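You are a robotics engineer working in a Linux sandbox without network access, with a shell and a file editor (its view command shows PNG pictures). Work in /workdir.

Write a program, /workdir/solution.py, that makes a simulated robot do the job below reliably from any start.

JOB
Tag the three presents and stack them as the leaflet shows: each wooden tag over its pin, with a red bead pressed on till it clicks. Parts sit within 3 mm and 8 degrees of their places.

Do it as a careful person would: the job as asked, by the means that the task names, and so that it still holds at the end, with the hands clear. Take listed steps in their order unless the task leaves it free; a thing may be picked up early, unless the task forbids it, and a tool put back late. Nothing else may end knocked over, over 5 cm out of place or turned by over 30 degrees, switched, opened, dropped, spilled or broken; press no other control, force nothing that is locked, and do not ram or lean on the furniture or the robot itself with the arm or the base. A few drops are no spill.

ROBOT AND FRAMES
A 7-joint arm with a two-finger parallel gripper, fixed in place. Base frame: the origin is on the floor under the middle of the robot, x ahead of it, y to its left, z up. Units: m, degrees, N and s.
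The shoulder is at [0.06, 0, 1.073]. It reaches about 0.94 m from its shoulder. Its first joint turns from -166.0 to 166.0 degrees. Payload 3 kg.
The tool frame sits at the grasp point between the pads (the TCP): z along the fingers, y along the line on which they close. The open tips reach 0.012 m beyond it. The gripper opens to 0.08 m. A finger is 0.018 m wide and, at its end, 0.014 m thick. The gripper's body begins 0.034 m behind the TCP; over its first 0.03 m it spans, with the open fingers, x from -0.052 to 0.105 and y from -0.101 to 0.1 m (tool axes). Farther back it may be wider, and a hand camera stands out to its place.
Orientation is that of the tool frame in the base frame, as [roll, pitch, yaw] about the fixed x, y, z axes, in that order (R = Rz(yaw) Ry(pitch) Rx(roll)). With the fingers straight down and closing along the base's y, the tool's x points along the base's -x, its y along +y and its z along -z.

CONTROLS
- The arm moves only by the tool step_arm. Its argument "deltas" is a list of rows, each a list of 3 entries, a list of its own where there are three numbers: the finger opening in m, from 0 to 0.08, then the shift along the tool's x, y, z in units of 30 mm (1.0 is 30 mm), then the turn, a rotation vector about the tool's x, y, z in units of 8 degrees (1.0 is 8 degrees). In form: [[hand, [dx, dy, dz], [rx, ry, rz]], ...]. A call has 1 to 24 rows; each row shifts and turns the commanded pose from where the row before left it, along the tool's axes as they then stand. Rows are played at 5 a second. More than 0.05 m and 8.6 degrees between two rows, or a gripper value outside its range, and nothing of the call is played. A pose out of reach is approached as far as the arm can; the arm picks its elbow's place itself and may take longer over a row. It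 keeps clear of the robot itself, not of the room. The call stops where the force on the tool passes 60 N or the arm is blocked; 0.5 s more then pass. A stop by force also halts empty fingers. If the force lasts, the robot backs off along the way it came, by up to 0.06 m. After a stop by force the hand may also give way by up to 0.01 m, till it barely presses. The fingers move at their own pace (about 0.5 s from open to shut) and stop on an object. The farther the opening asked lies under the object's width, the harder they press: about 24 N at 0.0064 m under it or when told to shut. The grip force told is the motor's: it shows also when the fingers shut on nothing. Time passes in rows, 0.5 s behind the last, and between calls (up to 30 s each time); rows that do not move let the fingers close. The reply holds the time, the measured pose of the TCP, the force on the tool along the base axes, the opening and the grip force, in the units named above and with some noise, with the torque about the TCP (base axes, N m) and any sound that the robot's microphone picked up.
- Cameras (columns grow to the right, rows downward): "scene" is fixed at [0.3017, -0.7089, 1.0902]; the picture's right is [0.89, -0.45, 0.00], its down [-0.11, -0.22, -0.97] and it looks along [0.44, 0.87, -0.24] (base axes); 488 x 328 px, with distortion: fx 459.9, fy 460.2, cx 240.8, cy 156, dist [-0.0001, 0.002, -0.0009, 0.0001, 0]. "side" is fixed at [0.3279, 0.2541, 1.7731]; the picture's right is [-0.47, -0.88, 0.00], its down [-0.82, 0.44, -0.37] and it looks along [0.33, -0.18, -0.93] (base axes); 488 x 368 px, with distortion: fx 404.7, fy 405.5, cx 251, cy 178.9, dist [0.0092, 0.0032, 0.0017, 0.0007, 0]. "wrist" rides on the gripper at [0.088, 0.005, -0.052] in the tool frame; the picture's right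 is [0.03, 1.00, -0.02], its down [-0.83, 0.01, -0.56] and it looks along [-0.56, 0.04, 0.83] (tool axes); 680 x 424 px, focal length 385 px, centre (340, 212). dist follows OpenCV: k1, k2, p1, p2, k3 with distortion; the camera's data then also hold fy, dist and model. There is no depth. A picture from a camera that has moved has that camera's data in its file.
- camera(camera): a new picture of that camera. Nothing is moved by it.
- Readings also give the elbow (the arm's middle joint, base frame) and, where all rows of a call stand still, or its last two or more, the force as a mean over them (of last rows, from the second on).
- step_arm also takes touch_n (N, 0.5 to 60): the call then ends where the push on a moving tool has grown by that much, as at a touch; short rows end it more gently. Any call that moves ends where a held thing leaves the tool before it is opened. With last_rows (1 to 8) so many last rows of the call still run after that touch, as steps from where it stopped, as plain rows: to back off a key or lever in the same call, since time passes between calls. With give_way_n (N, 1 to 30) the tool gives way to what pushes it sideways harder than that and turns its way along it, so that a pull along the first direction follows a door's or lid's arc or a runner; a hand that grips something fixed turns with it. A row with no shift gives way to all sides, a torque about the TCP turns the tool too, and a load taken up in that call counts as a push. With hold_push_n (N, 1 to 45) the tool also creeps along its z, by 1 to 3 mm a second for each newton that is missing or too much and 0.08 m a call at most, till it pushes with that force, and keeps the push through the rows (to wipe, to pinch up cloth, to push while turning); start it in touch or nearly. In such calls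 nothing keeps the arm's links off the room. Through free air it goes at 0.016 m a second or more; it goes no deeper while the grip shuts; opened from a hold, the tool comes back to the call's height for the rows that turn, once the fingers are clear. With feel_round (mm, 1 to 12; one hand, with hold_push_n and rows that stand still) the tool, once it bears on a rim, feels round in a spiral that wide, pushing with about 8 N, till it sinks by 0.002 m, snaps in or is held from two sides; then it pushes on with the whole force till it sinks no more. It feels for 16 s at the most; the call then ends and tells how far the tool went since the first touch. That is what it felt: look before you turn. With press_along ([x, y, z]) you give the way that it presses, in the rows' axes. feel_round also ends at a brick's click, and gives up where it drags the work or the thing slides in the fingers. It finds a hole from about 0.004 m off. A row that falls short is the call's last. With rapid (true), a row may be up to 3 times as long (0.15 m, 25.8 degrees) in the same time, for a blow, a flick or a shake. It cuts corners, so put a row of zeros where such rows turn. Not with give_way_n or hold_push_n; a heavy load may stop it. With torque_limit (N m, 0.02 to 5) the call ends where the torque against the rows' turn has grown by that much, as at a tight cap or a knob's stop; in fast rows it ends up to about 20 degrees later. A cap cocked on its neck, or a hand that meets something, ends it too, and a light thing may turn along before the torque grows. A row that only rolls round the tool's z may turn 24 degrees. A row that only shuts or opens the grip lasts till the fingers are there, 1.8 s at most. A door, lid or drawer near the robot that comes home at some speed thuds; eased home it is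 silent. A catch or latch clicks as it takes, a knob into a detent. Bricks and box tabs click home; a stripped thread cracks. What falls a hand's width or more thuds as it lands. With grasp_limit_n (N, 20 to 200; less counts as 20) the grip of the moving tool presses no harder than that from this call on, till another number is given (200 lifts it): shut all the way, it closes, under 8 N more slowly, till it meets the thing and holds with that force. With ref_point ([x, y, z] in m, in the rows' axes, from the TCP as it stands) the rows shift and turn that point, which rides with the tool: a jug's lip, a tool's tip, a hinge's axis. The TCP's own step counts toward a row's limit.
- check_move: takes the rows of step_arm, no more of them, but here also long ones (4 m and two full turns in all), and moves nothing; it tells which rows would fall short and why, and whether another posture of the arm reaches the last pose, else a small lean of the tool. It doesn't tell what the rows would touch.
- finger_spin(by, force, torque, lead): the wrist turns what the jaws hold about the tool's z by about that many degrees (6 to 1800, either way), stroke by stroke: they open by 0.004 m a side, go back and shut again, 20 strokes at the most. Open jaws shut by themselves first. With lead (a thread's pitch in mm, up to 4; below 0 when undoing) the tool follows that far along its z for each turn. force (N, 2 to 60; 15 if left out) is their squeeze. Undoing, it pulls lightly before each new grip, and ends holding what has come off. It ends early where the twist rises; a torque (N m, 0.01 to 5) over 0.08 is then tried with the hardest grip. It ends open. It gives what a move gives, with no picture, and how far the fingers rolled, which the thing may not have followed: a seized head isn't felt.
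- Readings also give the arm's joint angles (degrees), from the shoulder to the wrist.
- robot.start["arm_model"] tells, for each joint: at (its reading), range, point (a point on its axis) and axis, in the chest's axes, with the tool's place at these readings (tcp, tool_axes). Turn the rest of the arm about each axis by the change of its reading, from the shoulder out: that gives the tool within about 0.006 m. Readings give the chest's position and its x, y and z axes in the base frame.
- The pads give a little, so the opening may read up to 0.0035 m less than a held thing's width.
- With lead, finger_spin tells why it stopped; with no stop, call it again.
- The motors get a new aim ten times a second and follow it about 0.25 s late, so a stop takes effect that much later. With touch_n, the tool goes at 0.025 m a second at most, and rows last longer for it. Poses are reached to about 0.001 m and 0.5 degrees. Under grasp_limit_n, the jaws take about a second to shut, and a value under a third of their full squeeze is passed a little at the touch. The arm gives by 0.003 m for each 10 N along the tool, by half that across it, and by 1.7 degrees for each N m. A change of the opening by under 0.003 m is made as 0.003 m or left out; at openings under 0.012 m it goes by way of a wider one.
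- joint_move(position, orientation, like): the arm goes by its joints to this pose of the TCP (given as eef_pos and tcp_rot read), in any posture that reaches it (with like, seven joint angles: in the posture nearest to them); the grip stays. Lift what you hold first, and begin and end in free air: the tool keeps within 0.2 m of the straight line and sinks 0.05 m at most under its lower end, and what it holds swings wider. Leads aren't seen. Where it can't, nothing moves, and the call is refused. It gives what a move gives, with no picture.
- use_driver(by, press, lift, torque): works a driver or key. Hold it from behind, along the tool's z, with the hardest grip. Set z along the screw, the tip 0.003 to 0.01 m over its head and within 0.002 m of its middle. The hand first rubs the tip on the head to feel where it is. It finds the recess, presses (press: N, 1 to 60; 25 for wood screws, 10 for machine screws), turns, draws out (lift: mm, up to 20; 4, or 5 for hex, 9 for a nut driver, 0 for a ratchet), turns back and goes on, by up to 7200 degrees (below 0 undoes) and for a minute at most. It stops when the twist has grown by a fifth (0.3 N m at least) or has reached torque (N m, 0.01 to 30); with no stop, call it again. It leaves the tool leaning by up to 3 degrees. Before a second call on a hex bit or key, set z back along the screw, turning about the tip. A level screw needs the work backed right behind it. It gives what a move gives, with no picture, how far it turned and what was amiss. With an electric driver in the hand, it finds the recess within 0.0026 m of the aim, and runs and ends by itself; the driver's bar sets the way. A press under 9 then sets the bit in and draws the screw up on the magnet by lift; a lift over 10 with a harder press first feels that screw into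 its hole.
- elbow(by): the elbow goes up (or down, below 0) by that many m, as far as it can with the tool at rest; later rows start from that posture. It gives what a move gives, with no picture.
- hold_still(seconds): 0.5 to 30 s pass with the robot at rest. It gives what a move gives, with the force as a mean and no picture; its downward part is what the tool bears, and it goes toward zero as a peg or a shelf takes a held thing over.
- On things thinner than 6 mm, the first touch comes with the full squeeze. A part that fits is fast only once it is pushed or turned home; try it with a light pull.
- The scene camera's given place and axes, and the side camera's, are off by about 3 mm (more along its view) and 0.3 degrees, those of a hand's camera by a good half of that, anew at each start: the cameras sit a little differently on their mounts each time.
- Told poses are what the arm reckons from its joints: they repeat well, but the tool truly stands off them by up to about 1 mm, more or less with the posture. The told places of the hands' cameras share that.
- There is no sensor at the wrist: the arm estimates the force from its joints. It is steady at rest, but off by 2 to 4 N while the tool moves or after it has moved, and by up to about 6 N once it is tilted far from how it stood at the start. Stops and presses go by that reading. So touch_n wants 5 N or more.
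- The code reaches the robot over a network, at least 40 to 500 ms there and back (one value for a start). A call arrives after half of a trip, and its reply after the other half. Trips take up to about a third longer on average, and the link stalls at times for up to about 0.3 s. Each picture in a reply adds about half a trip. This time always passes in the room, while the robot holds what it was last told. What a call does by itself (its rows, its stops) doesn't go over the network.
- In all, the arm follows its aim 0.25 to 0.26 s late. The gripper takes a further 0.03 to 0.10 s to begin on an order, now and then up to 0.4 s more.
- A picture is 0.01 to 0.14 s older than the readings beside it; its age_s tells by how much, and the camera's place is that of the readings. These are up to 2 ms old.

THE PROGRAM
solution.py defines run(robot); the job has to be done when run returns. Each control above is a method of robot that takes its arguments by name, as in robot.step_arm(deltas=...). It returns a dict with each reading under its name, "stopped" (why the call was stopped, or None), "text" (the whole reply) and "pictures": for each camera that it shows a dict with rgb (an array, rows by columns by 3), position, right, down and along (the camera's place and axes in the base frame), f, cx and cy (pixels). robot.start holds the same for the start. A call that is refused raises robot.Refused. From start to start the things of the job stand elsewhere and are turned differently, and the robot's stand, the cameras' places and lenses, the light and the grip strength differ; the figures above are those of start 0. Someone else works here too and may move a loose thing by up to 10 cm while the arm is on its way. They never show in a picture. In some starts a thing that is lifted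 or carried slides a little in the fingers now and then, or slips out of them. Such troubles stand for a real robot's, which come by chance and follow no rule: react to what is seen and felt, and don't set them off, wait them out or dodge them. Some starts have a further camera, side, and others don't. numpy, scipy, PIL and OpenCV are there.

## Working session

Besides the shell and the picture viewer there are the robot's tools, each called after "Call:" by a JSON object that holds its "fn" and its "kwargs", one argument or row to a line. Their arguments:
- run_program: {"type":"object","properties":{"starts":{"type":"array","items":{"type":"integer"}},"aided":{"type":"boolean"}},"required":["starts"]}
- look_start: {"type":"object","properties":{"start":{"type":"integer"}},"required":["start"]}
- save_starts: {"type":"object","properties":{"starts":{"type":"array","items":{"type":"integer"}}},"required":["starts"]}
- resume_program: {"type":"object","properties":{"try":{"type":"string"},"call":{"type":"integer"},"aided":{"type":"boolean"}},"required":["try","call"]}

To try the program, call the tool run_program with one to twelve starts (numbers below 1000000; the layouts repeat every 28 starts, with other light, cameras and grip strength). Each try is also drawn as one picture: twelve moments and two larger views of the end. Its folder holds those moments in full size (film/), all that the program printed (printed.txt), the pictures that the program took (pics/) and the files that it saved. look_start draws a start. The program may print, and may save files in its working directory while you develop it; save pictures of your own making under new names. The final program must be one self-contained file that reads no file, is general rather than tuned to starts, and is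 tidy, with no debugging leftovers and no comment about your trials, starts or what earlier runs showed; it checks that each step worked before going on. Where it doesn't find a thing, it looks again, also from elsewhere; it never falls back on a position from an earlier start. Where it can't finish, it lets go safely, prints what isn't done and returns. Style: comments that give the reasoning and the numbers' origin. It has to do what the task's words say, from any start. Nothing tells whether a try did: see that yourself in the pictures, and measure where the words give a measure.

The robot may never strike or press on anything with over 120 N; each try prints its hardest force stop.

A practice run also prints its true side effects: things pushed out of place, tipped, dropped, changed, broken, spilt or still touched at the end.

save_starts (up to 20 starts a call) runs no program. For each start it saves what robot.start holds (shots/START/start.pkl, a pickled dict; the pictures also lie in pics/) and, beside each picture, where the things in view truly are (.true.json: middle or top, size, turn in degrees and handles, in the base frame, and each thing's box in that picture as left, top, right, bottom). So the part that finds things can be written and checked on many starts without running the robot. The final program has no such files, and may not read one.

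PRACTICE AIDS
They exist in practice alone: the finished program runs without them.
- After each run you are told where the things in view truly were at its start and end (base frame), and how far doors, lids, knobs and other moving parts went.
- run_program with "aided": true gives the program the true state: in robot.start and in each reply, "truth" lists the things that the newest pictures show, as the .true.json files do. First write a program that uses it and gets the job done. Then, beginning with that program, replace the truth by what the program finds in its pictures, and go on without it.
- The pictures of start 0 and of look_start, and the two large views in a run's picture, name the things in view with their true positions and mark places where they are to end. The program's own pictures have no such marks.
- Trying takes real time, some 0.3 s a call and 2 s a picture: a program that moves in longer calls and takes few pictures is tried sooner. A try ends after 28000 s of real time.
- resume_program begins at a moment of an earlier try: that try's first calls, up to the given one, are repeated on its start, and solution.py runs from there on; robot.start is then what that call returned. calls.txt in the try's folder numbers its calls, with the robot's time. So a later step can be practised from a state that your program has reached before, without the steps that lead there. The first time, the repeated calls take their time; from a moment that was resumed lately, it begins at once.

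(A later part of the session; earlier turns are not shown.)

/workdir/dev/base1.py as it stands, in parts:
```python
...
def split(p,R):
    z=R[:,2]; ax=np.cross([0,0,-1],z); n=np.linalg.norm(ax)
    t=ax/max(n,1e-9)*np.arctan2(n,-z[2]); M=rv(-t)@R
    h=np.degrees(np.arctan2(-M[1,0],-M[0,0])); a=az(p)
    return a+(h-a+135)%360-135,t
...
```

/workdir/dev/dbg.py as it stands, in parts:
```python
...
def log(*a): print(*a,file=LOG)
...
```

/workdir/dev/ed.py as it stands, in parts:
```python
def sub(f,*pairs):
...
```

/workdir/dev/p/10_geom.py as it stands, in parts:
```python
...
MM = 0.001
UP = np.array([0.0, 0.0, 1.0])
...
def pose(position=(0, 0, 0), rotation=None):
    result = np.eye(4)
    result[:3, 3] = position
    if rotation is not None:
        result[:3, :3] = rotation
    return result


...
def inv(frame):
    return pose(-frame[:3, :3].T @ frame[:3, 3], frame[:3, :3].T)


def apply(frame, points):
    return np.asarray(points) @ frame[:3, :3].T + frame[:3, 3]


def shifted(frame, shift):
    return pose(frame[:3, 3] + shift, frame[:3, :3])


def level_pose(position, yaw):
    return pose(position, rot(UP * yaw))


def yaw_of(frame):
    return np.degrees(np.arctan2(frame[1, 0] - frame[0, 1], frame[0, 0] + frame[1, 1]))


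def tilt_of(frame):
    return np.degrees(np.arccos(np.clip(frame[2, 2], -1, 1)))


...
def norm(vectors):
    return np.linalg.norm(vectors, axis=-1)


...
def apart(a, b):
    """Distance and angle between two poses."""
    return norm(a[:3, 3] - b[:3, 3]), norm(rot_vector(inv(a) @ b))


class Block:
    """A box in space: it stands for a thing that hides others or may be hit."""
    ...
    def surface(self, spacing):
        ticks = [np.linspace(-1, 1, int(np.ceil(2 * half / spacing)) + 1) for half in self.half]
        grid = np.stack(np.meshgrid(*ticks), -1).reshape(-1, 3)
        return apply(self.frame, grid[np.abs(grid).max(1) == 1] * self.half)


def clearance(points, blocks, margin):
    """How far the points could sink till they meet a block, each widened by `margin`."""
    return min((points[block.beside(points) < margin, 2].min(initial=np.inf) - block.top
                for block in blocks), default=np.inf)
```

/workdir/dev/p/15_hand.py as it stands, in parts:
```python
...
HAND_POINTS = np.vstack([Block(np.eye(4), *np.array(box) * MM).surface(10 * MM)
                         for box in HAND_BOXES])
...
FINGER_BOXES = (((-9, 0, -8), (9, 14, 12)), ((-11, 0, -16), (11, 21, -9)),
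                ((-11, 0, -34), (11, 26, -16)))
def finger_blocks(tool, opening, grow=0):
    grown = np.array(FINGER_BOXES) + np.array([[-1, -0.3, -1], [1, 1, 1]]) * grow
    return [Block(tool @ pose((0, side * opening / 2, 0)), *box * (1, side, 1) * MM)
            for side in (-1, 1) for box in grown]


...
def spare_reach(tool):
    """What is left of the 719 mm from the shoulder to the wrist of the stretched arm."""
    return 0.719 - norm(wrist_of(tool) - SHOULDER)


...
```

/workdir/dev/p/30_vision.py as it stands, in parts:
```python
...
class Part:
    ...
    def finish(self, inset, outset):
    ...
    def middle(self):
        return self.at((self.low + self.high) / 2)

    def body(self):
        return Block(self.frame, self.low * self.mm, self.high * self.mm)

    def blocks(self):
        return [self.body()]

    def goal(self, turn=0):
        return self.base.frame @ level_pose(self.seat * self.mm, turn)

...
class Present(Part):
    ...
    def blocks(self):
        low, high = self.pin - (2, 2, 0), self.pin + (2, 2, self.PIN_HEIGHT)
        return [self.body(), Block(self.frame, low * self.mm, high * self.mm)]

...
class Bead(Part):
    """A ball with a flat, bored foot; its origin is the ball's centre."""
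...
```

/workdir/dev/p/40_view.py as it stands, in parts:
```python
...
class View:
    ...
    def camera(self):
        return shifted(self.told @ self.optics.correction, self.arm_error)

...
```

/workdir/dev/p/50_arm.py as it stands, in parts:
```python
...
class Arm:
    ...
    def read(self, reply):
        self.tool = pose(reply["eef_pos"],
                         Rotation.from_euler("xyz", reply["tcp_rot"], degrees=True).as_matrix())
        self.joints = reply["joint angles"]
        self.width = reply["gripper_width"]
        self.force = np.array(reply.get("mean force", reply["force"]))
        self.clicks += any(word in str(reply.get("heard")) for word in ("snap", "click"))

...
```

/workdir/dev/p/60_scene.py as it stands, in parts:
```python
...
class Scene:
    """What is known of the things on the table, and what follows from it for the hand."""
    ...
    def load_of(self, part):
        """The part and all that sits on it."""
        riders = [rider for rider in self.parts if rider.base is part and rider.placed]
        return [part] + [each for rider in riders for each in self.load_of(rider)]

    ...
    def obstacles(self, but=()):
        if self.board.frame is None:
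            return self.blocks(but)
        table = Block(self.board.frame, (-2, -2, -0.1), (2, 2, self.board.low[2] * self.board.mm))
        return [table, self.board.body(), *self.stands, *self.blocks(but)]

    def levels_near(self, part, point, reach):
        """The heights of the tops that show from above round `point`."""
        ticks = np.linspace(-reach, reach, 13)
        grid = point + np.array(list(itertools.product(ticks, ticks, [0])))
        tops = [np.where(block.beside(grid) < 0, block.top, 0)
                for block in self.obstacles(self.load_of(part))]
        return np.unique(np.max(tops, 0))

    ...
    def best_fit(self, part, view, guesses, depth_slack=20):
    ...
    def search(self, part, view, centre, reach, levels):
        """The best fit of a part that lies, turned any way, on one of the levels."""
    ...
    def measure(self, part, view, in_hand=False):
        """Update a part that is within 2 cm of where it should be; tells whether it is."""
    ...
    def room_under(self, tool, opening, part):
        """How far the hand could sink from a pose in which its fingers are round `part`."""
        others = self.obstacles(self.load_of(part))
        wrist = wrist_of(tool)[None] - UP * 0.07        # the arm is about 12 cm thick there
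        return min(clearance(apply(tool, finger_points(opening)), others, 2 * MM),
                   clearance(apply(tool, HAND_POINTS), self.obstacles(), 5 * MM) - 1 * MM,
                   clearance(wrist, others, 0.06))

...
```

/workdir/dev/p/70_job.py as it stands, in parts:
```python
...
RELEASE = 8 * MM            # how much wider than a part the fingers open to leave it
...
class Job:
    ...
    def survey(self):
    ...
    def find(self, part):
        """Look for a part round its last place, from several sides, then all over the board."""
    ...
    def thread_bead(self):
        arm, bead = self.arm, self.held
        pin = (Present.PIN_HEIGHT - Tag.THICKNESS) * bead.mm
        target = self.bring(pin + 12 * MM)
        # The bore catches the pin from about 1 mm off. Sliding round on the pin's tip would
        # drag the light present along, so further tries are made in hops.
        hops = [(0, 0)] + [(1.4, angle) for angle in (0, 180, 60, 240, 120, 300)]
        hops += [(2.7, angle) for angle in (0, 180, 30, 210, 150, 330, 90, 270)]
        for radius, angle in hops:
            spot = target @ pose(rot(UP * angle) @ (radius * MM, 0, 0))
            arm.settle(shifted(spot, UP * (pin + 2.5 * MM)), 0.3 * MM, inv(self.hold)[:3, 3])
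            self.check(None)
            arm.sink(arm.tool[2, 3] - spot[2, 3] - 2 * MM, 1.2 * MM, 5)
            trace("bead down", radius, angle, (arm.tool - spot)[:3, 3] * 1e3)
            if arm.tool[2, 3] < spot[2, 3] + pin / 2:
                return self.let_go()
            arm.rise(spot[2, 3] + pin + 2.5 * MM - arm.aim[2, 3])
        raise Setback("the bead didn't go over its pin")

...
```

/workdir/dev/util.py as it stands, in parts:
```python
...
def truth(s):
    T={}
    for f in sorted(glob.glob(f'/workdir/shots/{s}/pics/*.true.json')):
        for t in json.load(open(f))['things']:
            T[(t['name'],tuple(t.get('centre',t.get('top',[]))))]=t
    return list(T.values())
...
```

```bash
cd /workdir/dev && cat dbg.py ed.py mk.sh sv.py util.py; ls; ls ../runs | tail
```

```text
import pickle,traceback,time
np.set_printoptions(suppress=True,precision=2,linewidth=200)
PICS=[]
LOG=open('log.txt','w',buffering=1)
def log(*a): print(*a,file=LOG)
def show(F): return f'{np.round(F[:3,3]*1e3,1)} yaw {yaw_of(F):.1f} tilt {tilt_of(F):.1f}'
def trace(*a): log(*[show(x) if isinstance(x,np.ndarray) and x.shape==(4,4) else round(float(x),3) if isinstance(x,float) else x for x in a])
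class Spy:
    def __init__(s,r): s.r=r;s.start=r.start;s.Refused=r.Refused;s.n=0;s.last=r.start
    def __getattr__(s,name):
        def call(**k):
            o=getattr(s.r,name)(**k);s.n+=1
            if name=='camera':
                PICS.append(dict(name=str(s.n),pic={a:b for a,b in o['pictures'][k['camera']].items() if a!='rgb'},png=cv2.imencode('.png',np.asarray(o['pictures'][k['camera']]['rgb']))[1] if KEEP else None,p=np.array(s.last['eef_pos']),R=Rotation.from_euler('xyz',s.last['tcp_rot'],degrees=True).as_matrix(),w=s.last['gripper_width'],truth=o.get('truth'),
                   state=[(p.frame,p.placed) for p in JOB[0].scene.parts],mm=JOB[0].scene.brown.mm,corr=JOB[0].arm.optics.correction,board=JOB[0].scene.board.frame))
                log(f'   #{s.n} pic {len(PICS)-1}')
                for t in o.get('truth') or []:
                    key=(t['name'],tuple(t.get('centre',())),t.get('yaw'),t.get('tilt'))
                    if key not in SEEN and any(w in t['name'] for w in ('present',' tag','bead')): SEEN.add(key);log('      TRUTH',*key)
            elif 'eef_pos' in o:
                s.last=o;ex={a:b for a,b in o.items() if a not in ('stopped','text','t','eef_pos','tcp_rot','force','moment','gripper_width','grasp_force','joint angles','elbow','chest position','chest axes','truth','pictures','mean force') and 'joints allow' not in a}
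                log(f"   #{s.n} {o['t']} {name[:5]} n={len(k.get('deltas',[]))}",{a:b for a,b in k.items() if a!='deltas'} or '',np.array(o['eef_pos'])*1e3,'F',o.get('mean force',o['force']),'w',round(o['gripper_width']*1e3,1),'q',[round(x) for x in o['joint angles']],(o['stopped'] or '')[:110],ex or '')
            return o
        return call
KEEP=False;SEEN=set();JOB=[];_run=run;_init=Job.__init__
def _i(s,r): JOB.append(s);_init(s,r)
Job.__init__=_i
def run(robot):
    r=Spy(robot)
    try: _run(r)
    except Exception: log(traceback.format_exc());print(traceback.format_exc()[-400:])
    finally: pickle.dump(PICS,open('pics.pkl','wb'));print('t',r.last['t'],'calls',r.n,'pics',len(PICS),'cpu %.0f'%time.process_time())
def sub(f,*pairs):
    import glob
    p=glob.glob('/workdir/dev/p/%s*.py'%f)[0] if f[0].isdigit() else f
    g=open(p).read()
    for a,b in zip(pairs[::2],pairs[1::2]):
        assert g.count(a)==1,(g.count(a),a)
        g=g.replace(a,b)
    open(p,'w').write(g)
#!/bin/sh
cd /workdir/dev; cat p/*.py dbg.py > ../solution.py; python3 -m py_compile ../solution.py
# sv.py run k1 k2 ... : pictures with the state known at the NEXT picture (suffix b: state before; r: raw)
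from vis import *
import sys
o,V=load(sys.argv[1]);ims=[];ks=sys.argv[2:];z=2 if len(ks)==1 else 1
for a in ks:
    k=int(a.rstrip('br'));v=V[k];S=scene_at(V[min(k+(a[-1]!='b'),len(V)-1)]);im=None
    for p in S.parts:
        if p.frame is not None and a[-1]!='r': im=overlay(v,p,p.frame,S.blocks([p]),z,im)
    ims.append(im if im is not None else cv2.resize(v.rgb,None,fx=z,fy=z))
sheet(ims,min(2,len(ims)),'../v/a.png',ks)
import json,pickle,glob,numpy as np,cv2
def truth(s):
    T={}
    for f in sorted(glob.glob(f'/workdir/shots/{s}/pics/*.true.json')):
        for t in json.load(open(f))['things']:
            T[(t['name'],tuple(t.get('centre',t.get('top',[]))))]=t
    return list(T.values())
def start(s): return pickle.load(open(f'/workdir/shots/{s}/start.pkl','rb'))
def sheet(ims,cols,path,labels=None):
    h=max(i.shape[0] for i in ims);w=max(i.shape[1] for i in ims)
    rows=(len(ims)+cols-1)//cols
    S=np.zeros((rows*h,cols*w,3),np.uint8)
    for k,i in enumerate(ims):
        if i.ndim==2: i=np.dstack([i]*3)
        S[k//cols*h:k//cols*h+i.shape[0],k%cols*w:k%cols*w+i.shape[1]]=i
        if labels is not None: cv2.putText(S,str(labels[k]),(k%cols*w+4,k//cols*h+18),0,0.6,(255,255,0),2)
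    cv2.imwrite(path,S[...,::-1])
ba.py
ba2.py
ba3.py
base0.py
base1.py
cal007.pkl
cal012.pkl
dbg.py
dbg0.py
dims.py
e1.py
e2.py
e3.py
e4.py
e5.py
ed.py
leaf.py
mk.sh
old
p
plan.py
sv.py
t1.py
t10.py
t11.py
t12.py
t13.py
t14.py
t2.py
t3.py
t4.py
t5.py
t6.py
t7.py
t8.py
t9.py
tagims.pkl
tagmask.pkl
tags.py
tags2.py
tags3.py
util.py
vis.py
z.py
012_start133
012_start135
012_start136
012_start137
013_start0
013_start7
013_start8
014_start0
014_start7
014_start8
```

```bash
cd /workdir/dev && cat vis.py && python3 -c "
from util import *
for t in truth(17): print({k:v for k,v in t.items() if k not in('box',)})
"; sed -n 1,140p ../runs/014_start7/log.txt | cut -c1-220
```

```text
import glob as _g,time,os
for _f in sorted(_g.glob('/workdir/dev/p/*.py')): exec(compile(open(_f).read(),_f,'exec'))
from util import *
np.set_printoptions(suppress=True,precision=2,linewidth=200)
def show(F): return f'{np.round(F[:3,3]*1e3,1)} yaw {yaw_of(F):.1f} tilt {tilt_of(F):.1f}'
QUIET=[0]
def trace(*a):
    if not QUIET[0]: print(*[show(x) if isinstance(x,np.ndarray) and x.shape==(4,4) else round(float(x),3) if isinstance(x,float) else x for x in a])
def load(r):
    P=pickle.load(open(f'/workdir/runs/{r}/pics.pkl','rb'));o=Optics();V=[]
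    fs=sorted(_g.glob(f'/workdir/runs/{r}/pics/*wrist.png'))[-len(P):]
    for k,p in enumerate(P):
        if 'rgb' not in p['pic']: p['pic']['rgb']=cv2.imdecode(p['png'],1) if p['png'] is not None else cv2.imread(fs[k])[...,::-1].copy()
        v=View(p['pic'],pose(p['p'],p['R']),p['w'],o);v.name=p['name'];v.truth=p['truth'];v.rec=p;V.append(v)
    return o,V
def scene_at(v):
    S=Scene();p=v.rec;v.optics.correction=p['corr'];S.board.frame=p['board'];S.board.mm=p['mm']
    for part,(f,pl) in zip(S.parts,p['state']): part.frame=f;part.placed=pl;part.mm=p['mm']
    return S
def overlay(v,shape,frame,blocks=(),k=2,im=None):
    if im is None: im=cv2.resize(np.uint8(255*(v.rgb/255)**.7),None,fx=k,fy=k,interpolation=cv2.INTER_CUBIC)
    pts,pull,off,found,_=match_edges(v,shape,frame,2,blocks)
    for u,o,f in zip(v.project(pts),off,found):
        cv2.circle(im,tuple(np.int32(np.round(((u+.5)*k-.5)*16))),14,(0,255,0) if f and abs(o)<.7 else (255,255,0) if f and abs(o)<1.5 else (0,80,255),-1,cv2.LINE_AA,4)
    return im
def true_frame(part,t,s):
    if isinstance(part,Present): return level_pose([*t['centre'][:2],t['centre'][2]+.0165*s],t['yaw'])
    return level_pose(t['centre'],t['yaw'])@pose(-(part.low+part.high)/2*s*MM)
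{'name': 'big brown present', 'centre': [0.625, 0.547, 0.769], 'size': [0.235, 0.141, 0.054], 'yaw': -139.0, 'tilt': 0, 'foot_top_z': [0.742, 0.796]}
{'name': 'slim green present', 'centre': [0.505, 0.747, 0.769], 'size': [0.051, 0.122, 0.054], 'yaw': -136.0, 'tilt': 0, 'foot_top_z': [0.742, 0.796]}
{'name': 'starry present', 'centre': [0.381, 0.73, 0.769], 'size': [0.051, 0.108, 0.054], 'yaw': -102.0, 'tilt': 0, 'foot_top_z': [0.742, 0.796]}
{'name': 'reindeer tag', 'centre': [0.827, 0.308, 0.751], 'size': [0.053, 0.076, 0.003], 'yaw': -48.0, 'tilt': 0, 'foot_top_z': [0.749, 0.752]}
{'name': 'nutcracker tag', 'centre': [0.779, 0.365, 0.751], 'size': [0.027, 0.084, 0.003], 'yaw': -25.0, 'tilt': 0, 'foot_top_z': [0.749, 0.752]}
{'name': 'candy cane tag', 'centre': [0.733, 0.42, 0.751], 'size': [0.035, 0.071, 0.003], 'yaw': 132.0, 'tilt': 0, 'foot_top_z': [0.749, 0.752]}
{'name': 'red bead', 'centre': [0.725, 0.216, 0.749], 'size': [0.017, 0.017, 0.015], 'yaw': -57.0, 'tilt': 0, 'foot_top_z': [0.742, 0.757]}
{'name': 'red bead', 'centre': [0.804, 0.253, 0.749], 'size': [0.017, 0.017, 0.015], 'yaw': 50.0, 'tilt': 0, 'foot_top_z': [0.742, 0.757]}
{'name': 'red bead', 'centre': [0.703, 0.174, 0.749], 'size': [0.017, 0.017, 0.015], 'yaw': 20.0, 'tilt': 0, 'foot_top_z': [0.742, 0.757]}
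   #1 2.9 step_ n=11  [ 296.3  377.6 1124.2] F [-0.63, 0.27, 0.95] w 80.0 q [51, -20, 6, 132, 2, 68, 1]  
   #2 pic 0
      TRUTH big brown present (0.507, 0.495, 0.771) 142.0 0
      TRUTH slim green present (0.342, 0.464, 0.771) 21.0 0
      TRUTH starry present (0.273, 0.681, 0.771) 109.0 0
      TRUTH reindeer tag (0.733, 0.253, 0.752) 121.0 0
      TRUTH nutcracker tag (0.686, 0.312, 0.752) -70.0 0
      TRUTH candy cane tag (0.63, 0.366, 0.752) 136.0 0
      TRUTH red bead (0.588, 0.305, 0.751) 16.0 0
      TRUTH red bead (0.511, 0.261, 0.751) -83.0 0
      TRUTH red bead (0.65, 0.245, 0.751) 27.0 0
brown present fit 0.926 702.0 [511.6 492.7 788.2] yaw 142.0 tilt 0.2 True [[181, 74, 84], [153, 105, 84]]
   #3 5.8 step_ n=6  [ 209.6  419.1 1124.3] F [-1.0, 0.65, 1.17] w 80.0 q [57, -20, 12, 132, 5, 68, -1]  
   #4 pic 1
   #5 9.2 step_ n=12  [ 445.3  227.2 1124.8] F [-0.2, 0.76, 0.06] w 80.0 q [37, -20, -6, 131, -2, 68, 4]  
   #6 pic 2
   #7 13.1 step_ n=14  [500.7 510.9 906.7] F [-0.9, 1.0, -0.2] w 80.0 q [50, 32, 0, 97, 1, 50, 81]  
   #8 pic 3
   #9 17.8 step_ n=18  [482.7 425.1 992.6] F [-1.71, 1.48, 0.91] w 80.0 q [30, 14, 16, 113, -5, 53, -29]  
   #10 pic 4
   #11 22.4 step_ n=18  [552.2 487.6 939.4] F [1.0, 0.0, -0.5] w 80.0 q [21, 37, 29, 90, -20, 58, -132]  
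   #12 pic 5
calibrated 0.968 [ 2.43 -2.59 -3.56] [507.2 494.3 787. ] yaw 142.2 tilt 0.1 [0.93 0.97 0.99 0.99 0.99 0.97]
   #13 30.4 step_ n=20  [507.6 494.1 820.6] F [-0.3, 0.6, 1.9] w 0.0 q [46, 40, 2, 99, -2, 41, 1]  
   #14 31.7 step_ n=2 {'touch_n': 10} [506.9 494.  810.9] F [-0.7, 0.1, 3.1] w 0.0 q [46, 41, 2, 99, -2, 40, 1]  
   #15 34.3 step_ n=15 {'touch_n': 6} [507.2 494.5 798.7] F [-0.4, -0.7, 0.7] w 0.0 q [46, 42, 2, 99, -2, 39, 1] stopped in row 10: the force on the tool changed by as much as was asked; the commanded pose now lies on th
   #16 35.6 step_ n=3  [506.6 493.9 828.8] F [-1.4, 0.2, -0.6] w 0.0 q [46, 39, 2, 100, -2, 42, 1]  
touch -0.274
board [(np.float64(0.9408284023668639), np.float64(663.0)), (np.float64(0.07329842931937172), np.float64(693.0)), (np.float64(0.1597222222222222), np.float64(628.0))] [474.3 451.9 743.1] yaw -48.0 tilt 0.0
   #17 39.3 step_ n=13  [ 260.3  527.6 1014.5] F [-0.62, -0.13, 0.12] w 79.8 q [56, 6, 14, 120, -2, 54, 4]  
   #18 pic 6
   #19 43.4 step_ n=15  [ 522.3  246.6 1013.9] F [0.56, 1.53, 0.97] w 79.8 q [33, 0, -4, 128, 0, 53, 2]  
   #20 pic 7
green present fit 0.981 306.0 [342.9 463.3 786.2] yaw 21.1 tilt 0.6 True [[181, 168, 170], [84, 99, 80]]
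green present fit 0.555 342.0 [278.6 701.2 751.3] yaw 105.9 tilt 5.7 True [[197, 187, 196], [75, 83, 71]]
starry present fit 0.926 318.0 [274.2 680.3 787.3] yaw 108.5 tilt 0.4 True [[58, 75, 58], [197, 187, 196]]
reindeer tag fit 0.924 488.0 [725.6 245.  750.7] yaw 121.3 tilt 0.7 True [[182, 157, 120], [131, 113, 84]]
nutcracker tag fit 0.692 13.0 [390.5 511.9 746.4] yaw 149.2 tilt 1.4 False None
nutcracker tag fit 0.784 557.0 [723.3 324.9 753.8] yaw -70.3 tilt 0.6 True [[184, 158, 120], [139, 115, 83]]
nutcracker tag fit 0.556 557.0 [645.5 296.9 756.5] yaw 110.7 tilt 5.7 True [[181, 153, 116], [157, 133, 107]]
nutcracker tag fit 0.684 557.0 [650.3 299.3 755.2] yaw 109.3 tilt 3.9 True [[180, 155, 121], [159, 139, 108]]
nutcracker tag fit 0.668 557.0 [646.3 291.6 764.8] yaw 117.8 tilt 10.0 True [[176, 150, 117], [163, 141, 114]]
candy cane tag fit 0.905 548.0 [607.8 342.7 753.6] yaw 135.9 tilt 0.8 True [[179, 150, 110], [138, 115, 81]]
candy cane tag fit 0.51 548.0 [662.9 398.1 728.2] yaw -46.5 tilt 1.8 True [[178, 144, 104], [179, 145, 105]]
red bead fit 1.0 13.0 [422.6 571.5 750.1] yaw -112.5 tilt 0.0 False None
red bead fit 0.583 23.0 [301.4 505.7 750.1] yaw -112.5 tilt 0.0 False [[33, 36, 36], [58, 60, 60]]
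red bead fit 1.0 14.0 [390.2 530.3 750.1] yaw -112.5 tilt 0.0 False None
red bead fit 0.6 60.0 [511.5 261.  750.1] yaw -153.9 tilt 0.0 True [[178, 31, 16], [92, 95, 96]]
red bead fit 0.594 60.0 [589.  304.8 750.1] yaw -153.9 tilt 0.0 True [[201, 47, 31], [138, 138, 140]]
red bead fit 0.821 60.0 [650.4 244.5 750.1] yaw -153.9 tilt 0.0 True [[200, 44, 28], [139, 141, 143]]
red bead fit 1.0 13.0 [422.6 571.5 750.1] yaw -112.5 tilt 0.0 False None
red bead fit 0.583 23.0 [301.4 505.7 750.1] yaw -112.5 tilt 0.0 False [[33, 36, 36], [58, 60, 60]]
red bead fit 1.0 14.0 [390.2 530.3 750.1] yaw -112.5 tilt 0.0 False None
red bead fit 0.6 60.0 [511.5 261.  750.1] yaw -153.9 tilt 0.0 True [[178, 31, 16], [92, 95, 96]]
red bead fit 0.594 60.0 [589.  304.8 750.1] yaw -153.9 tilt 0.0 True [[201, 47, 31], [138, 138, 140]]
red bead fit 1.0 13.0 [422.6 571.5 750.1] yaw -112.5 tilt 0.0 False None
red bead fit 0.583 23.0 [301.4 505.7 750.1] yaw -112.5 tilt 0.0 False [[33, 36, 36], [58, 60, 60]]
red bead fit 1.0 14.0 [390.2 530.3 750.1] yaw -112.5 tilt 0.0 False None
red bead fit 0.6 60.0 [511.5 261.  750.1] yaw -153.9 tilt 0.0 True [[178, 31, 16], [92, 95, 96]]
   #21 55.3 step_ n=15  [340.5 442.1 882.7] F [-0.6, 0.3, -0.6] w 79.8 q [49, 13, 9, 133, -4, 34, -51]  
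   #22 pic 8
green present fit 0.964 302.0 [343.  463.3 785.7] yaw 21.2 tilt 1.8 True [[183, 168, 166], [71, 85, 66]]
green present rest [342.7 463.9 786.3] yaw 21.0 tilt 0.0
grasp green present (0.0, 'sides', array([ 0.,  0., -8.]), array([ 0., -0.,  0.]), np.float64(52.39181418790713))
   #23 57.5 step_ n=4  [343.3 464.9 833.6] F [-0.7, 0.5, 1.1] w 72.7 q [50, 22, 8, 128, -6, 30, -48]  
   #24 59.4 step_ n=2 {'touch_n': 10} [343.2 464.6 809. ] F [-0.8, 0.0, 0.8] w 72.7 q [50, 26, 8, 128, -7, 27, -47]  
   #25 pic 9
green present fit 0.952 316.0 [342.8 463.5 786. ] yaw 21.1 tilt 0.3 True [[165, 150, 145], [53, 66, 51]]
green present rest [342.8 463.6 786.1] yaw 21.1 tilt 0.0
   #26 60.9 step_ n=2  [342.1 463.6 808.1] F [0.1, 0.2, 0.2] w 72.7 q [51, 26, 7, 128, -7, 27, -47]  
   #27 63.2 step_ n=8 {'touch_n': 8} [341.9 463.3 777.1] F [0.7, 0.7, -0.8] w 72.7 q [51, 30, 7, 127, -8, 23, -46]  
   #28 65.1 step_ n=2  [341.8 463.2 777.2] F [0.61, 0.58, -0.45] w 52.5 q [51, 30, 7, 127, -8, 23, -46]  
   #29 66.2 step_ n=2  [342.  463.2 797.1] F [0.3, 0.0, -3.0] w 52.5 q [50, 27, 7, 128, -8, 25, -46]  
   #30 pic 10
      TRUTH slim green present (0.342, 0.463, 0.79) 21.0 0
      TRUTH starry present (0.274, 0.681, 0.771) 109.0 0
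      TRUTH red bead (0.589, 0.305, 0.751) 16.0 0
green present fit 0.991 198.0 [342.1 463.2 806.3] yaw 20.9 tilt 0.2 True [[156, 141, 136], [41, 54, 41]]
hold change [ 0.1 -0.1  1.2] yaw 0.3 tilt 0.2
   #31 67.5 step_ n=1  [341.8 462.8 830.6] F [-0.7, 0.1, -3.0] w 52.5 q [49, 23, 9, 129, -7, 29, -47]  
   #32 72.3 step_ n=20  [504.9 496.9 850.8] F [-1.49, 1.27, -1.75] w 52.2 q [24, 40, 28, 99, -24, 47, -169]  
   #33 pic 11
      TRUTH slim green present (0.504, 0.497, 0.844) 142.0 0
green present fit 0.991 196.0 [504.9 497.  859.8] yaw 142.3 tilt 0.2 True [[91, 80, 73], [26, 32, 23]]
hold change [-0.   0.  -0.2] yaw 0.2 tilt 0.1
brown present fit 0.995 369.0 [507.  494.6 786.3] yaw 142.5 tilt 0.1 True [[155, 58, 72], [125, 87, 71]]
brown present rest [507.1 494.4 786.3] yaw 142.4 tilt 0.0
   #34 74.3 step_ n=4  [505.  496.1 824.5] F [-1.1, -0.4, -1.7] w 52.2 q [24, 43, 26, 98, -26, 45, -169]  
   #35 76.2 step_ n=3 {'touch_n': 6} [505.4 496.5 820.8] F [-0.5, 0.7, -0.5] w 52.2 q [25, 44, 26, 98, -26, 44, -169] stopped in row 3: the force on the tool changed by as much as was asked; the commanded pose now lies o
   #36 77.5 step_ n=2  [505.1 496.  820.6] F [-0.27, 0.77, -0.4] w 61.2 q [25, 43, 26, 99, -26, 44, -169]  
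   #37 78.9 step_ n=3  [504.9 496.1 850. ] F [-0.3, 1.2, -0.8] w 61.2 q [24, 40, 28, 99, -25, 47, -169]  
   #38 79.8 step_ n=1  [504.7 495.3 879.2] F [-0.8, 1.6, -2.0] w 61.2 q [22, 38, 29, 99, -23, 49, -170]  
   #39 81.8 step_ n=5  [517.  498.4 909.5] F [-0.49, 1.34, -0.25] w 80.0 q [22, 37, 30, 96, -22, 53, -172]  
   #40 pic 12
      TRUTH slim green present (0.505, 0.497, 0.814) 143.0 0
brown present fit 0.991 547.0 [507.2 494.2 786.4] yaw 142.2 tilt 0.2 True [[132, 41, 52], [110, 76, 62]]
brown present rest [507.3 494.2 786.4] yaw 142.2 tilt 0.0
green present fit 1.0 302.0 [505.8 496.5 829.5] yaw 142.5 tilt 0.7 True [[163, 148, 142], [62, 75, 58]]
green present rest [505.6 496.3 829.7] yaw 142.4 tilt 0.0
VERIFY green present True [0.67 0.28 0.21]
   #41 88.0 step_ n=24  [315.8 654.2 890.2] F [0.4, 0.6, 1.8] w 80.0 q [66, 38, 4, 90, -2, 52, 8]  
   #42 90.4 step_ n=8  [253.1 682.4 883.7] F [-0.6, 0.4, 0.8] w 80.0 q [77, 40, -3, 88, 3, 52, 54]  
   #43 pic 13
starry present fit 0.959 318.0 [274.1 680.9 786.5] yaw 108.4 tilt 0.2 True [[26, 43, 27], [166, 156, 159]]
starry present rest [274.1 680.8 786.5] yaw 108.4 tilt 0.0
grasp starry present (0.0, 'sides', array([ 0.,  0., -8.]), array([ 0., -0.,  0.]), np.float64(-54.11001724641527))
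   #44 92.6 step_ n=4  [273.9 681.3 833.9] F [-1.5, -0.3, 0.7] w 72.0 q [76, 46, -5, 86, 4, 48, 52]  
   #45 94.5 step_ n=2 {'touch_n': 10} [274.3 680.8 808.1] F [-0.4, 0.4, -1.1] w 72.0 q [76, 48, -4, 85, 4, 46, 52]  
   #46 pic 14
starry present fit 0.971 318.0 [273.6 680.9 786.5] yaw 108.5 tilt 0.1 True [[20, 35, 23], [132, 120, 119]]
starry present rest [273.6 680.9 786.5] yaw 108.5 tilt 0.0
   #47 96.1 step_ n=2  [273.3 681.  808.5] F [-1.0, 1.0, -1.5] w 72.0 q [76, 48, -4, 85, 5, 46, 51]  
   #48 98.4 step_ n=8 {'touch_n': 8} [273.1 681.1 778.9] F [-0.6, 1.2, 1.5] w 72.0 q [76, 52, -4, 84, 5, 44, 51]  
   #49 100.2 step_ n=2  [273.1 681.1 779.2] F [-0.59, 1.02, 1.97] w 52.2 q [76, 52, -4, 84, 5, 44, 51]  
   #50 101.4 step_ n=2  [272.8 680.7 799.5] F [-0.1, -0.1, -2.6] w 52.2 q [76, 49, -4, 85, 5, 46, 52]  
   #51 pic 15
      TRUTH starry present (0.273, 0.681, 0.791) 109.0 0
starry present fit 1.0 224.0 [273.5 680.8 806.5] yaw 108.5 tilt 0.2 True [[19, 30, 20], [89, 81, 80]]
hold change [-0.1 -0.7 -1. ] yaw 0.0 tilt 0.5
   #52 104.6 step_ n=10  [438.8 546.9 853.8] F [0.34, -0.41, -1.69] w 52.2 q [54, 36, 1, 100, -1, 44, 3]  
   #53 pic 16
      TRUTH starry present (0.439, 0.547, 0.845) 142.0 0
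starry present fit 1.0 224.0 [439.  547.  860.9] yaw 142.3 tilt 0.1 True [[28, 40, 28], [145, 130, 129]]
hold change [0.  0.5 0.1] yaw -0.0 tilt 0.1
brown present fit 1.0 94.0 [507.8 493.  787.7] yaw 142.3 tilt 1.0 True None
brown present rest [507.5 493.8 786.5] yaw 142.3 tilt 0.0
   #54 106.6 step_ n=4  [438.  546.8 825.9] F [-0.5, 0.8, -0.2] w 52.2 q [54, 39, 1, 100, -1, 42, 4]  
   #55 107.9 step_ n=3 {'touch_n': 6} [438.2 547.1 822.8] F [-0.5, 0.6, 0.2] w 52.2 q [54, 39, 1, 100, -1, 41, 4]  
   #56 109.3 step_ n=2  [437.8 547.1 821.7] F [-0.28, 0.59, 0.69] w 61.2 q [54, 39, 1, 100, -1, 41, 4]  
   #57 110.6 step_ n=3  [437.4 546.6 851.7] F [0.7, -0.4, 0.6] w 61.2 q [54, 36, 1, 100, -1, 44, 4]  
   #58 111.5 step_ n=1  [437.3 546.7 880. ] F [1.1, 0.4, -0.1] w 61.2 q [54, 33, 1, 100, -1, 47, 4]  
   #59 113.5 step_ n=5  [427.8 545.8 909.4] F [0.35, 0.68, 0.3] w 80.0 q [56, 30, 0, 102, 0, 49, 4]  
   #60 pic 17
      TRUTH starry present (0.438, 0.548, 0.814) 142.0 0
brown present fit 0.981 358.0 [507.3 494.3 786.6] yaw 142.3 tilt 0.1 True [[172, 76, 88], [139, 97, 78]]
brown present rest [507.2 494.4 786.6] yaw 142.2 tilt 0.0
starry present fit 0.838 298.0 [438.9 547.7 830.1] yaw 142.2 tilt 0.3 True [[37, 57, 39], [179, 166, 171]]
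starry present fit 0.838 298.0 [438.9 547.7 830.1] yaw 142.2 tilt 0.3 True [[37, 57, 39], [179, 166, 171]]
starry present fit 0.838 298.0 [438.9 547.7 830.1] yaw 142.2 tilt 0.3 True [[37, 57, 39], [179, 166, 171]]
starry present rest [438.9 547.7 830.1] yaw 142.2 tilt 0.0
```

View /workdir/start0/pics/000_side.png

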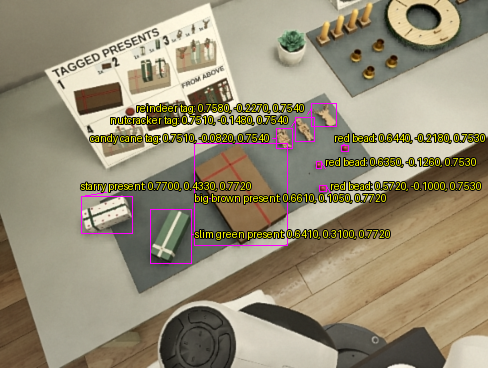

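```bash
cd /workdir/dev && cat > e6.py <<'EOF'
from ed import sub
sub('30', '''    STEP, YAW_STEP = 6 * MM, 2

''', '''    STEP, YAW_STEP = 6 * MM, 2
    # What stands on it, as middle (x, y), size (x, y) and height, from pictures of the kit:
    # three blocks for the tags and three studs for the beads.
    FITTINGS = ((340, 65, 22, 50, 8), (252, 65, 14, 54, 8), (175, 65, 14, 48, 8),
                (321, -65, 4, 4, 6), (255, -65, 4, 4, 6), (190, -65, 4, 4, 6))

''', '''        self.finish(15, 15)

''', '''        self.finish(15, 15)

    def fittings(self):
        return [Block(self.frame @ pose(np.array([x, y, 0]) * self.mm),
                      *np.array([(-a / 2, -b / 2, 0), (a / 2, b / 2, height)]) * self.mm)
                for x, y, a, b, height in self.FITTINGS]

''')
sub('50', '''        for _ in range(8):
            error = apply(target, point) - apply(self.tool, point)
            if norm(error[:2]) < tolerance:
''', '''        for step in range(8):
            error = apply(target, point) - apply(self.tool, point)
            if norm(error[:2]) < tolerance + step * 0.05 * MM:
''', "The joints stick and slip by about 0.4 mm, so this may take several steps.",
"The joints stick and slip by up to 1 mm, so this may take several steps.")
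sub('60', '''        self.stands = []        # the blocks on which the tags are laid out
''', '',
"self.board.body(), *self.stands, *self.blocks(but)]", "self.board.body(), *self.board.fittings(), *self.blocks(but)]",
'''    def put_to_rest(self, part, view):''', '''    def confirm(self, part, view):
        """Measure a part; where it is hidden, what sits on it shows that it hasn't moved."""
        fits = ((self.best_fit(rider, view, [rider.frame]), rider) for rider in self.load_of(part)[1:])
        return self.measure(part, view) or any(
            fit and apart(fit.frame, rider.frame)[0] < 2.5 * MM for fit, rider in fits)

    def put_to_rest(self, part, view):''',
'''        position = part.frame[:3, 3]
        if isinstance(part, Bead):
            heights = self.levels_near(part, position, 6 * MM) + Bead.FOOT * part.mm
            if part.error()[0] < 5 * MM:
                heights = [part.goal()[2, 3] + (not part.clicked) * Bead.CLICK_WAY * part.mm]
            height = min(heights, key=lambda z: abs(z - position[2]))
            ray = position - view.camera[:3, 3]
            frame = shifted(part.frame, ray * (height - position[2]) / ray[2])
            slack = 5, 5, 0.001, 0.001, 0.001, 0.001
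        elif tilt_of(part.frame) < 2.5:
            frame, slack = level_pose(position, yaw_of(part.frame)), (5, 5, 2, 0.001, 0.001, 5)
        else:
            return
''', '''        position = part.frame[:3, 3]
        height, slack = position[2], [5, 5, 2, 0.001, 0.001, min(part.TILT_SLACK, 5)]
        aside, above, _ = part.error() if part.base else (np.inf,) * 3
        if tilt_of(part.frame) > 2.5:
            return
        if isinstance(part, Bead):
            heights = self.levels_near(part, position, 2 * MM) + Bead.FOOT * part.mm
            if aside < 5 * MM:
                heights = [part.goal()[2, 3] + (not part.clicked) * Bead.CLICK_WAY * part.mm]
            height, slack[2] = min(heights, key=lambda z: abs(z - position[2])), 0.001
        elif aside < 6 * MM and above < 3.5 * MM:
            height, slack[2] = part.goal()[2, 3], 0.001
        ray = position - view.camera[:3, 3]
        frame = level_pose(position + ray * (height - position[2]) / ray[2], yaw_of(part.frame))
''',
'''        bead's height, or about the last two degrees of a part's tilt."""''', '''        part's height, or about the last two degrees of its tilt."""''',
'''    def room_under(self, tool, opening, part):
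        """How far the hand could sink from a pose in which its fingers are round `part`."""
''', '''    def room_under(self, tool, openings, part):
        """How far the hand could sink while its fingers are round `part`, at all these openings."""
        fingers = np.vstack([finger_points(opening) for opening in openings])
''',
'''        return min(clearance(apply(tool, finger_points(opening)), others, 2 * MM),
                   clearance(apply(tool, HAND_POINTS), self.obstacles(), 5 * MM) - 1 * MM,
''', '''        return min(clearance(apply(tool, fingers), others, 2 * MM),
                   clearance(apply(tool, HAND_POINTS), others, 5 * MM) - 1 * MM,
''',
"def effort(self, tool, opening, part,", "def effort(self, tool, openings, part,",
"-self.room_under(tool, opening, part))", "-self.room_under(tool, openings, part))",
'''        best, least = None, np.inf
''', '''        best, least = None, np.inf
        own = [block for each in self.load_of(part) for block in each.blocks()]
''',
'''            cost = grasp.cost + self.effort(part.frame @ grasp.pose, grasp.opening, part,
''', '''            tool = part.frame @ grasp.pose
            if spare_reach(tool) < 0 or clearance(apply(tool, HAND_POINTS), own, 5 * MM) < 1 * MM:
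                continue
            cost = grasp.cost + self.effort(tool, (grasp.opening, grasp.width), part,
''',
"return self.effort(tool, width + RELEASE, part,", "return self.effort(tool, [width + RELEASE], part,",
"self.blocks(self.load_of(part)) + self.stands", "self.blocks(self.load_of(part)) + self.board.fittings()",
"self.blocks(self.load_of(brown)) + self.stands", "self.blocks(self.load_of(brown)) + self.board.fittings()",
)
sub('70', '''        for part in scene.parts:
            if part.frame is None:
                self.find(part)
''', '''        for part in scene.parts:
            if part.frame is None:
                self.find(part)
        # The board's outline doesn't tell its ends apart; the tags are at the end with the fittings.
        if sum(apply(inv(board.frame), tag.middle())[0] for tag in scene.tags) < 0:
            board.frame = board.frame @ level_pose((0, 0, 0), 180)
''',
"            if not scene.measure(part.base, view):\n", "            if not scene.confirm(part.base, view):\n",
"room_under(arm.tool, arm.width + RELEASE, tag)", "room_under(arm.tool, [arm.width + RELEASE], tag)",
"-UP * 4 * MM), 0, bead))", "-UP * 4 * MM), [0], bead))",
"part.placed = (self.scene.measure(part.base, view) and", "part.placed = (self.scene.confirm(part.base, view) and",
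'''    def survey(self):
''', '''    def survey(self):
        self.scene = Scene()
        self.arm.optics.correction = np.eye(4)
''')
sub('15', '''def finger_points(opening):
    return np.vstack([block.surface(5 * MM) for block in finger_blocks(np.eye(4), opening)])
''', '''FINGER_POINTS = np.vstack([Block(np.eye(4), *np.array(box) * MM).surface(5 * MM)
                           for box in FINGER_BOXES])


def finger_points(opening):
    one = FINGER_POINTS + (0, opening / 2, 0)
    return np.vstack([one, one * (1, -1, 1)])
''')
EOF
python3 e6.py && ./mk.sh && python3 -c "
from vis import *
S=Scene()
for t in S.tags: print(t.name,t.width,t.low,t.high)"
cat > rep.py <<'EOF'
# rep.py NNN : short report of a batch
import sys,glob,re
for d in sorted(glob.glob(f'/workdir/runs/{sys.argv[1]}_*'),key=lambda d:int(d.split('start')[1])):
    L=open(d+'/log.txt').read().splitlines()
    s=int(d.split('start')[1]);print('==',d.split('/')[-1],'layout',s%28)
    n=0;ins=[]
    for l in L:
        m=re.match(r'\s+#(\d+) ',l)
        if m: n=m.group(1)
        if l.startswith(('SETBACK','relay','pull','Traceback')) or (l.startswith('VERIFY') and 'False' in l): print('  ',n,l[:200])
        elif l.startswith('grasp') and ('None' in l or float(re.search(r'\((?:np.float64\()?([\d.]+)',l).group(1))>0.01): print('  ',n,re.sub(r'np.float64|array|\s\s+','',l)[:130])
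        elif l.startswith('bead down') and not l.startswith('bead down 0 0'): print('  ',n,l)
        elif l.startswith('INSPECT'): ins.append(re.sub(r'\s+',' ',l[8:].replace(' present','').replace(' tag','').replace(' False','')))
    print('   ',' | '.join(ins))
EOF
```

```text
reindeer tag 29.200000000000003 [-27.  -54.6  -3.1] [29.5 27.   0. ]
nutcracker tag 28.7 [-14.6 -84.6  -3.1] [14.1  4.7  0. ]
candy cane tag 34.4 [-19.  -70.9  -3.1] [18.5  4.7  0. ]
```

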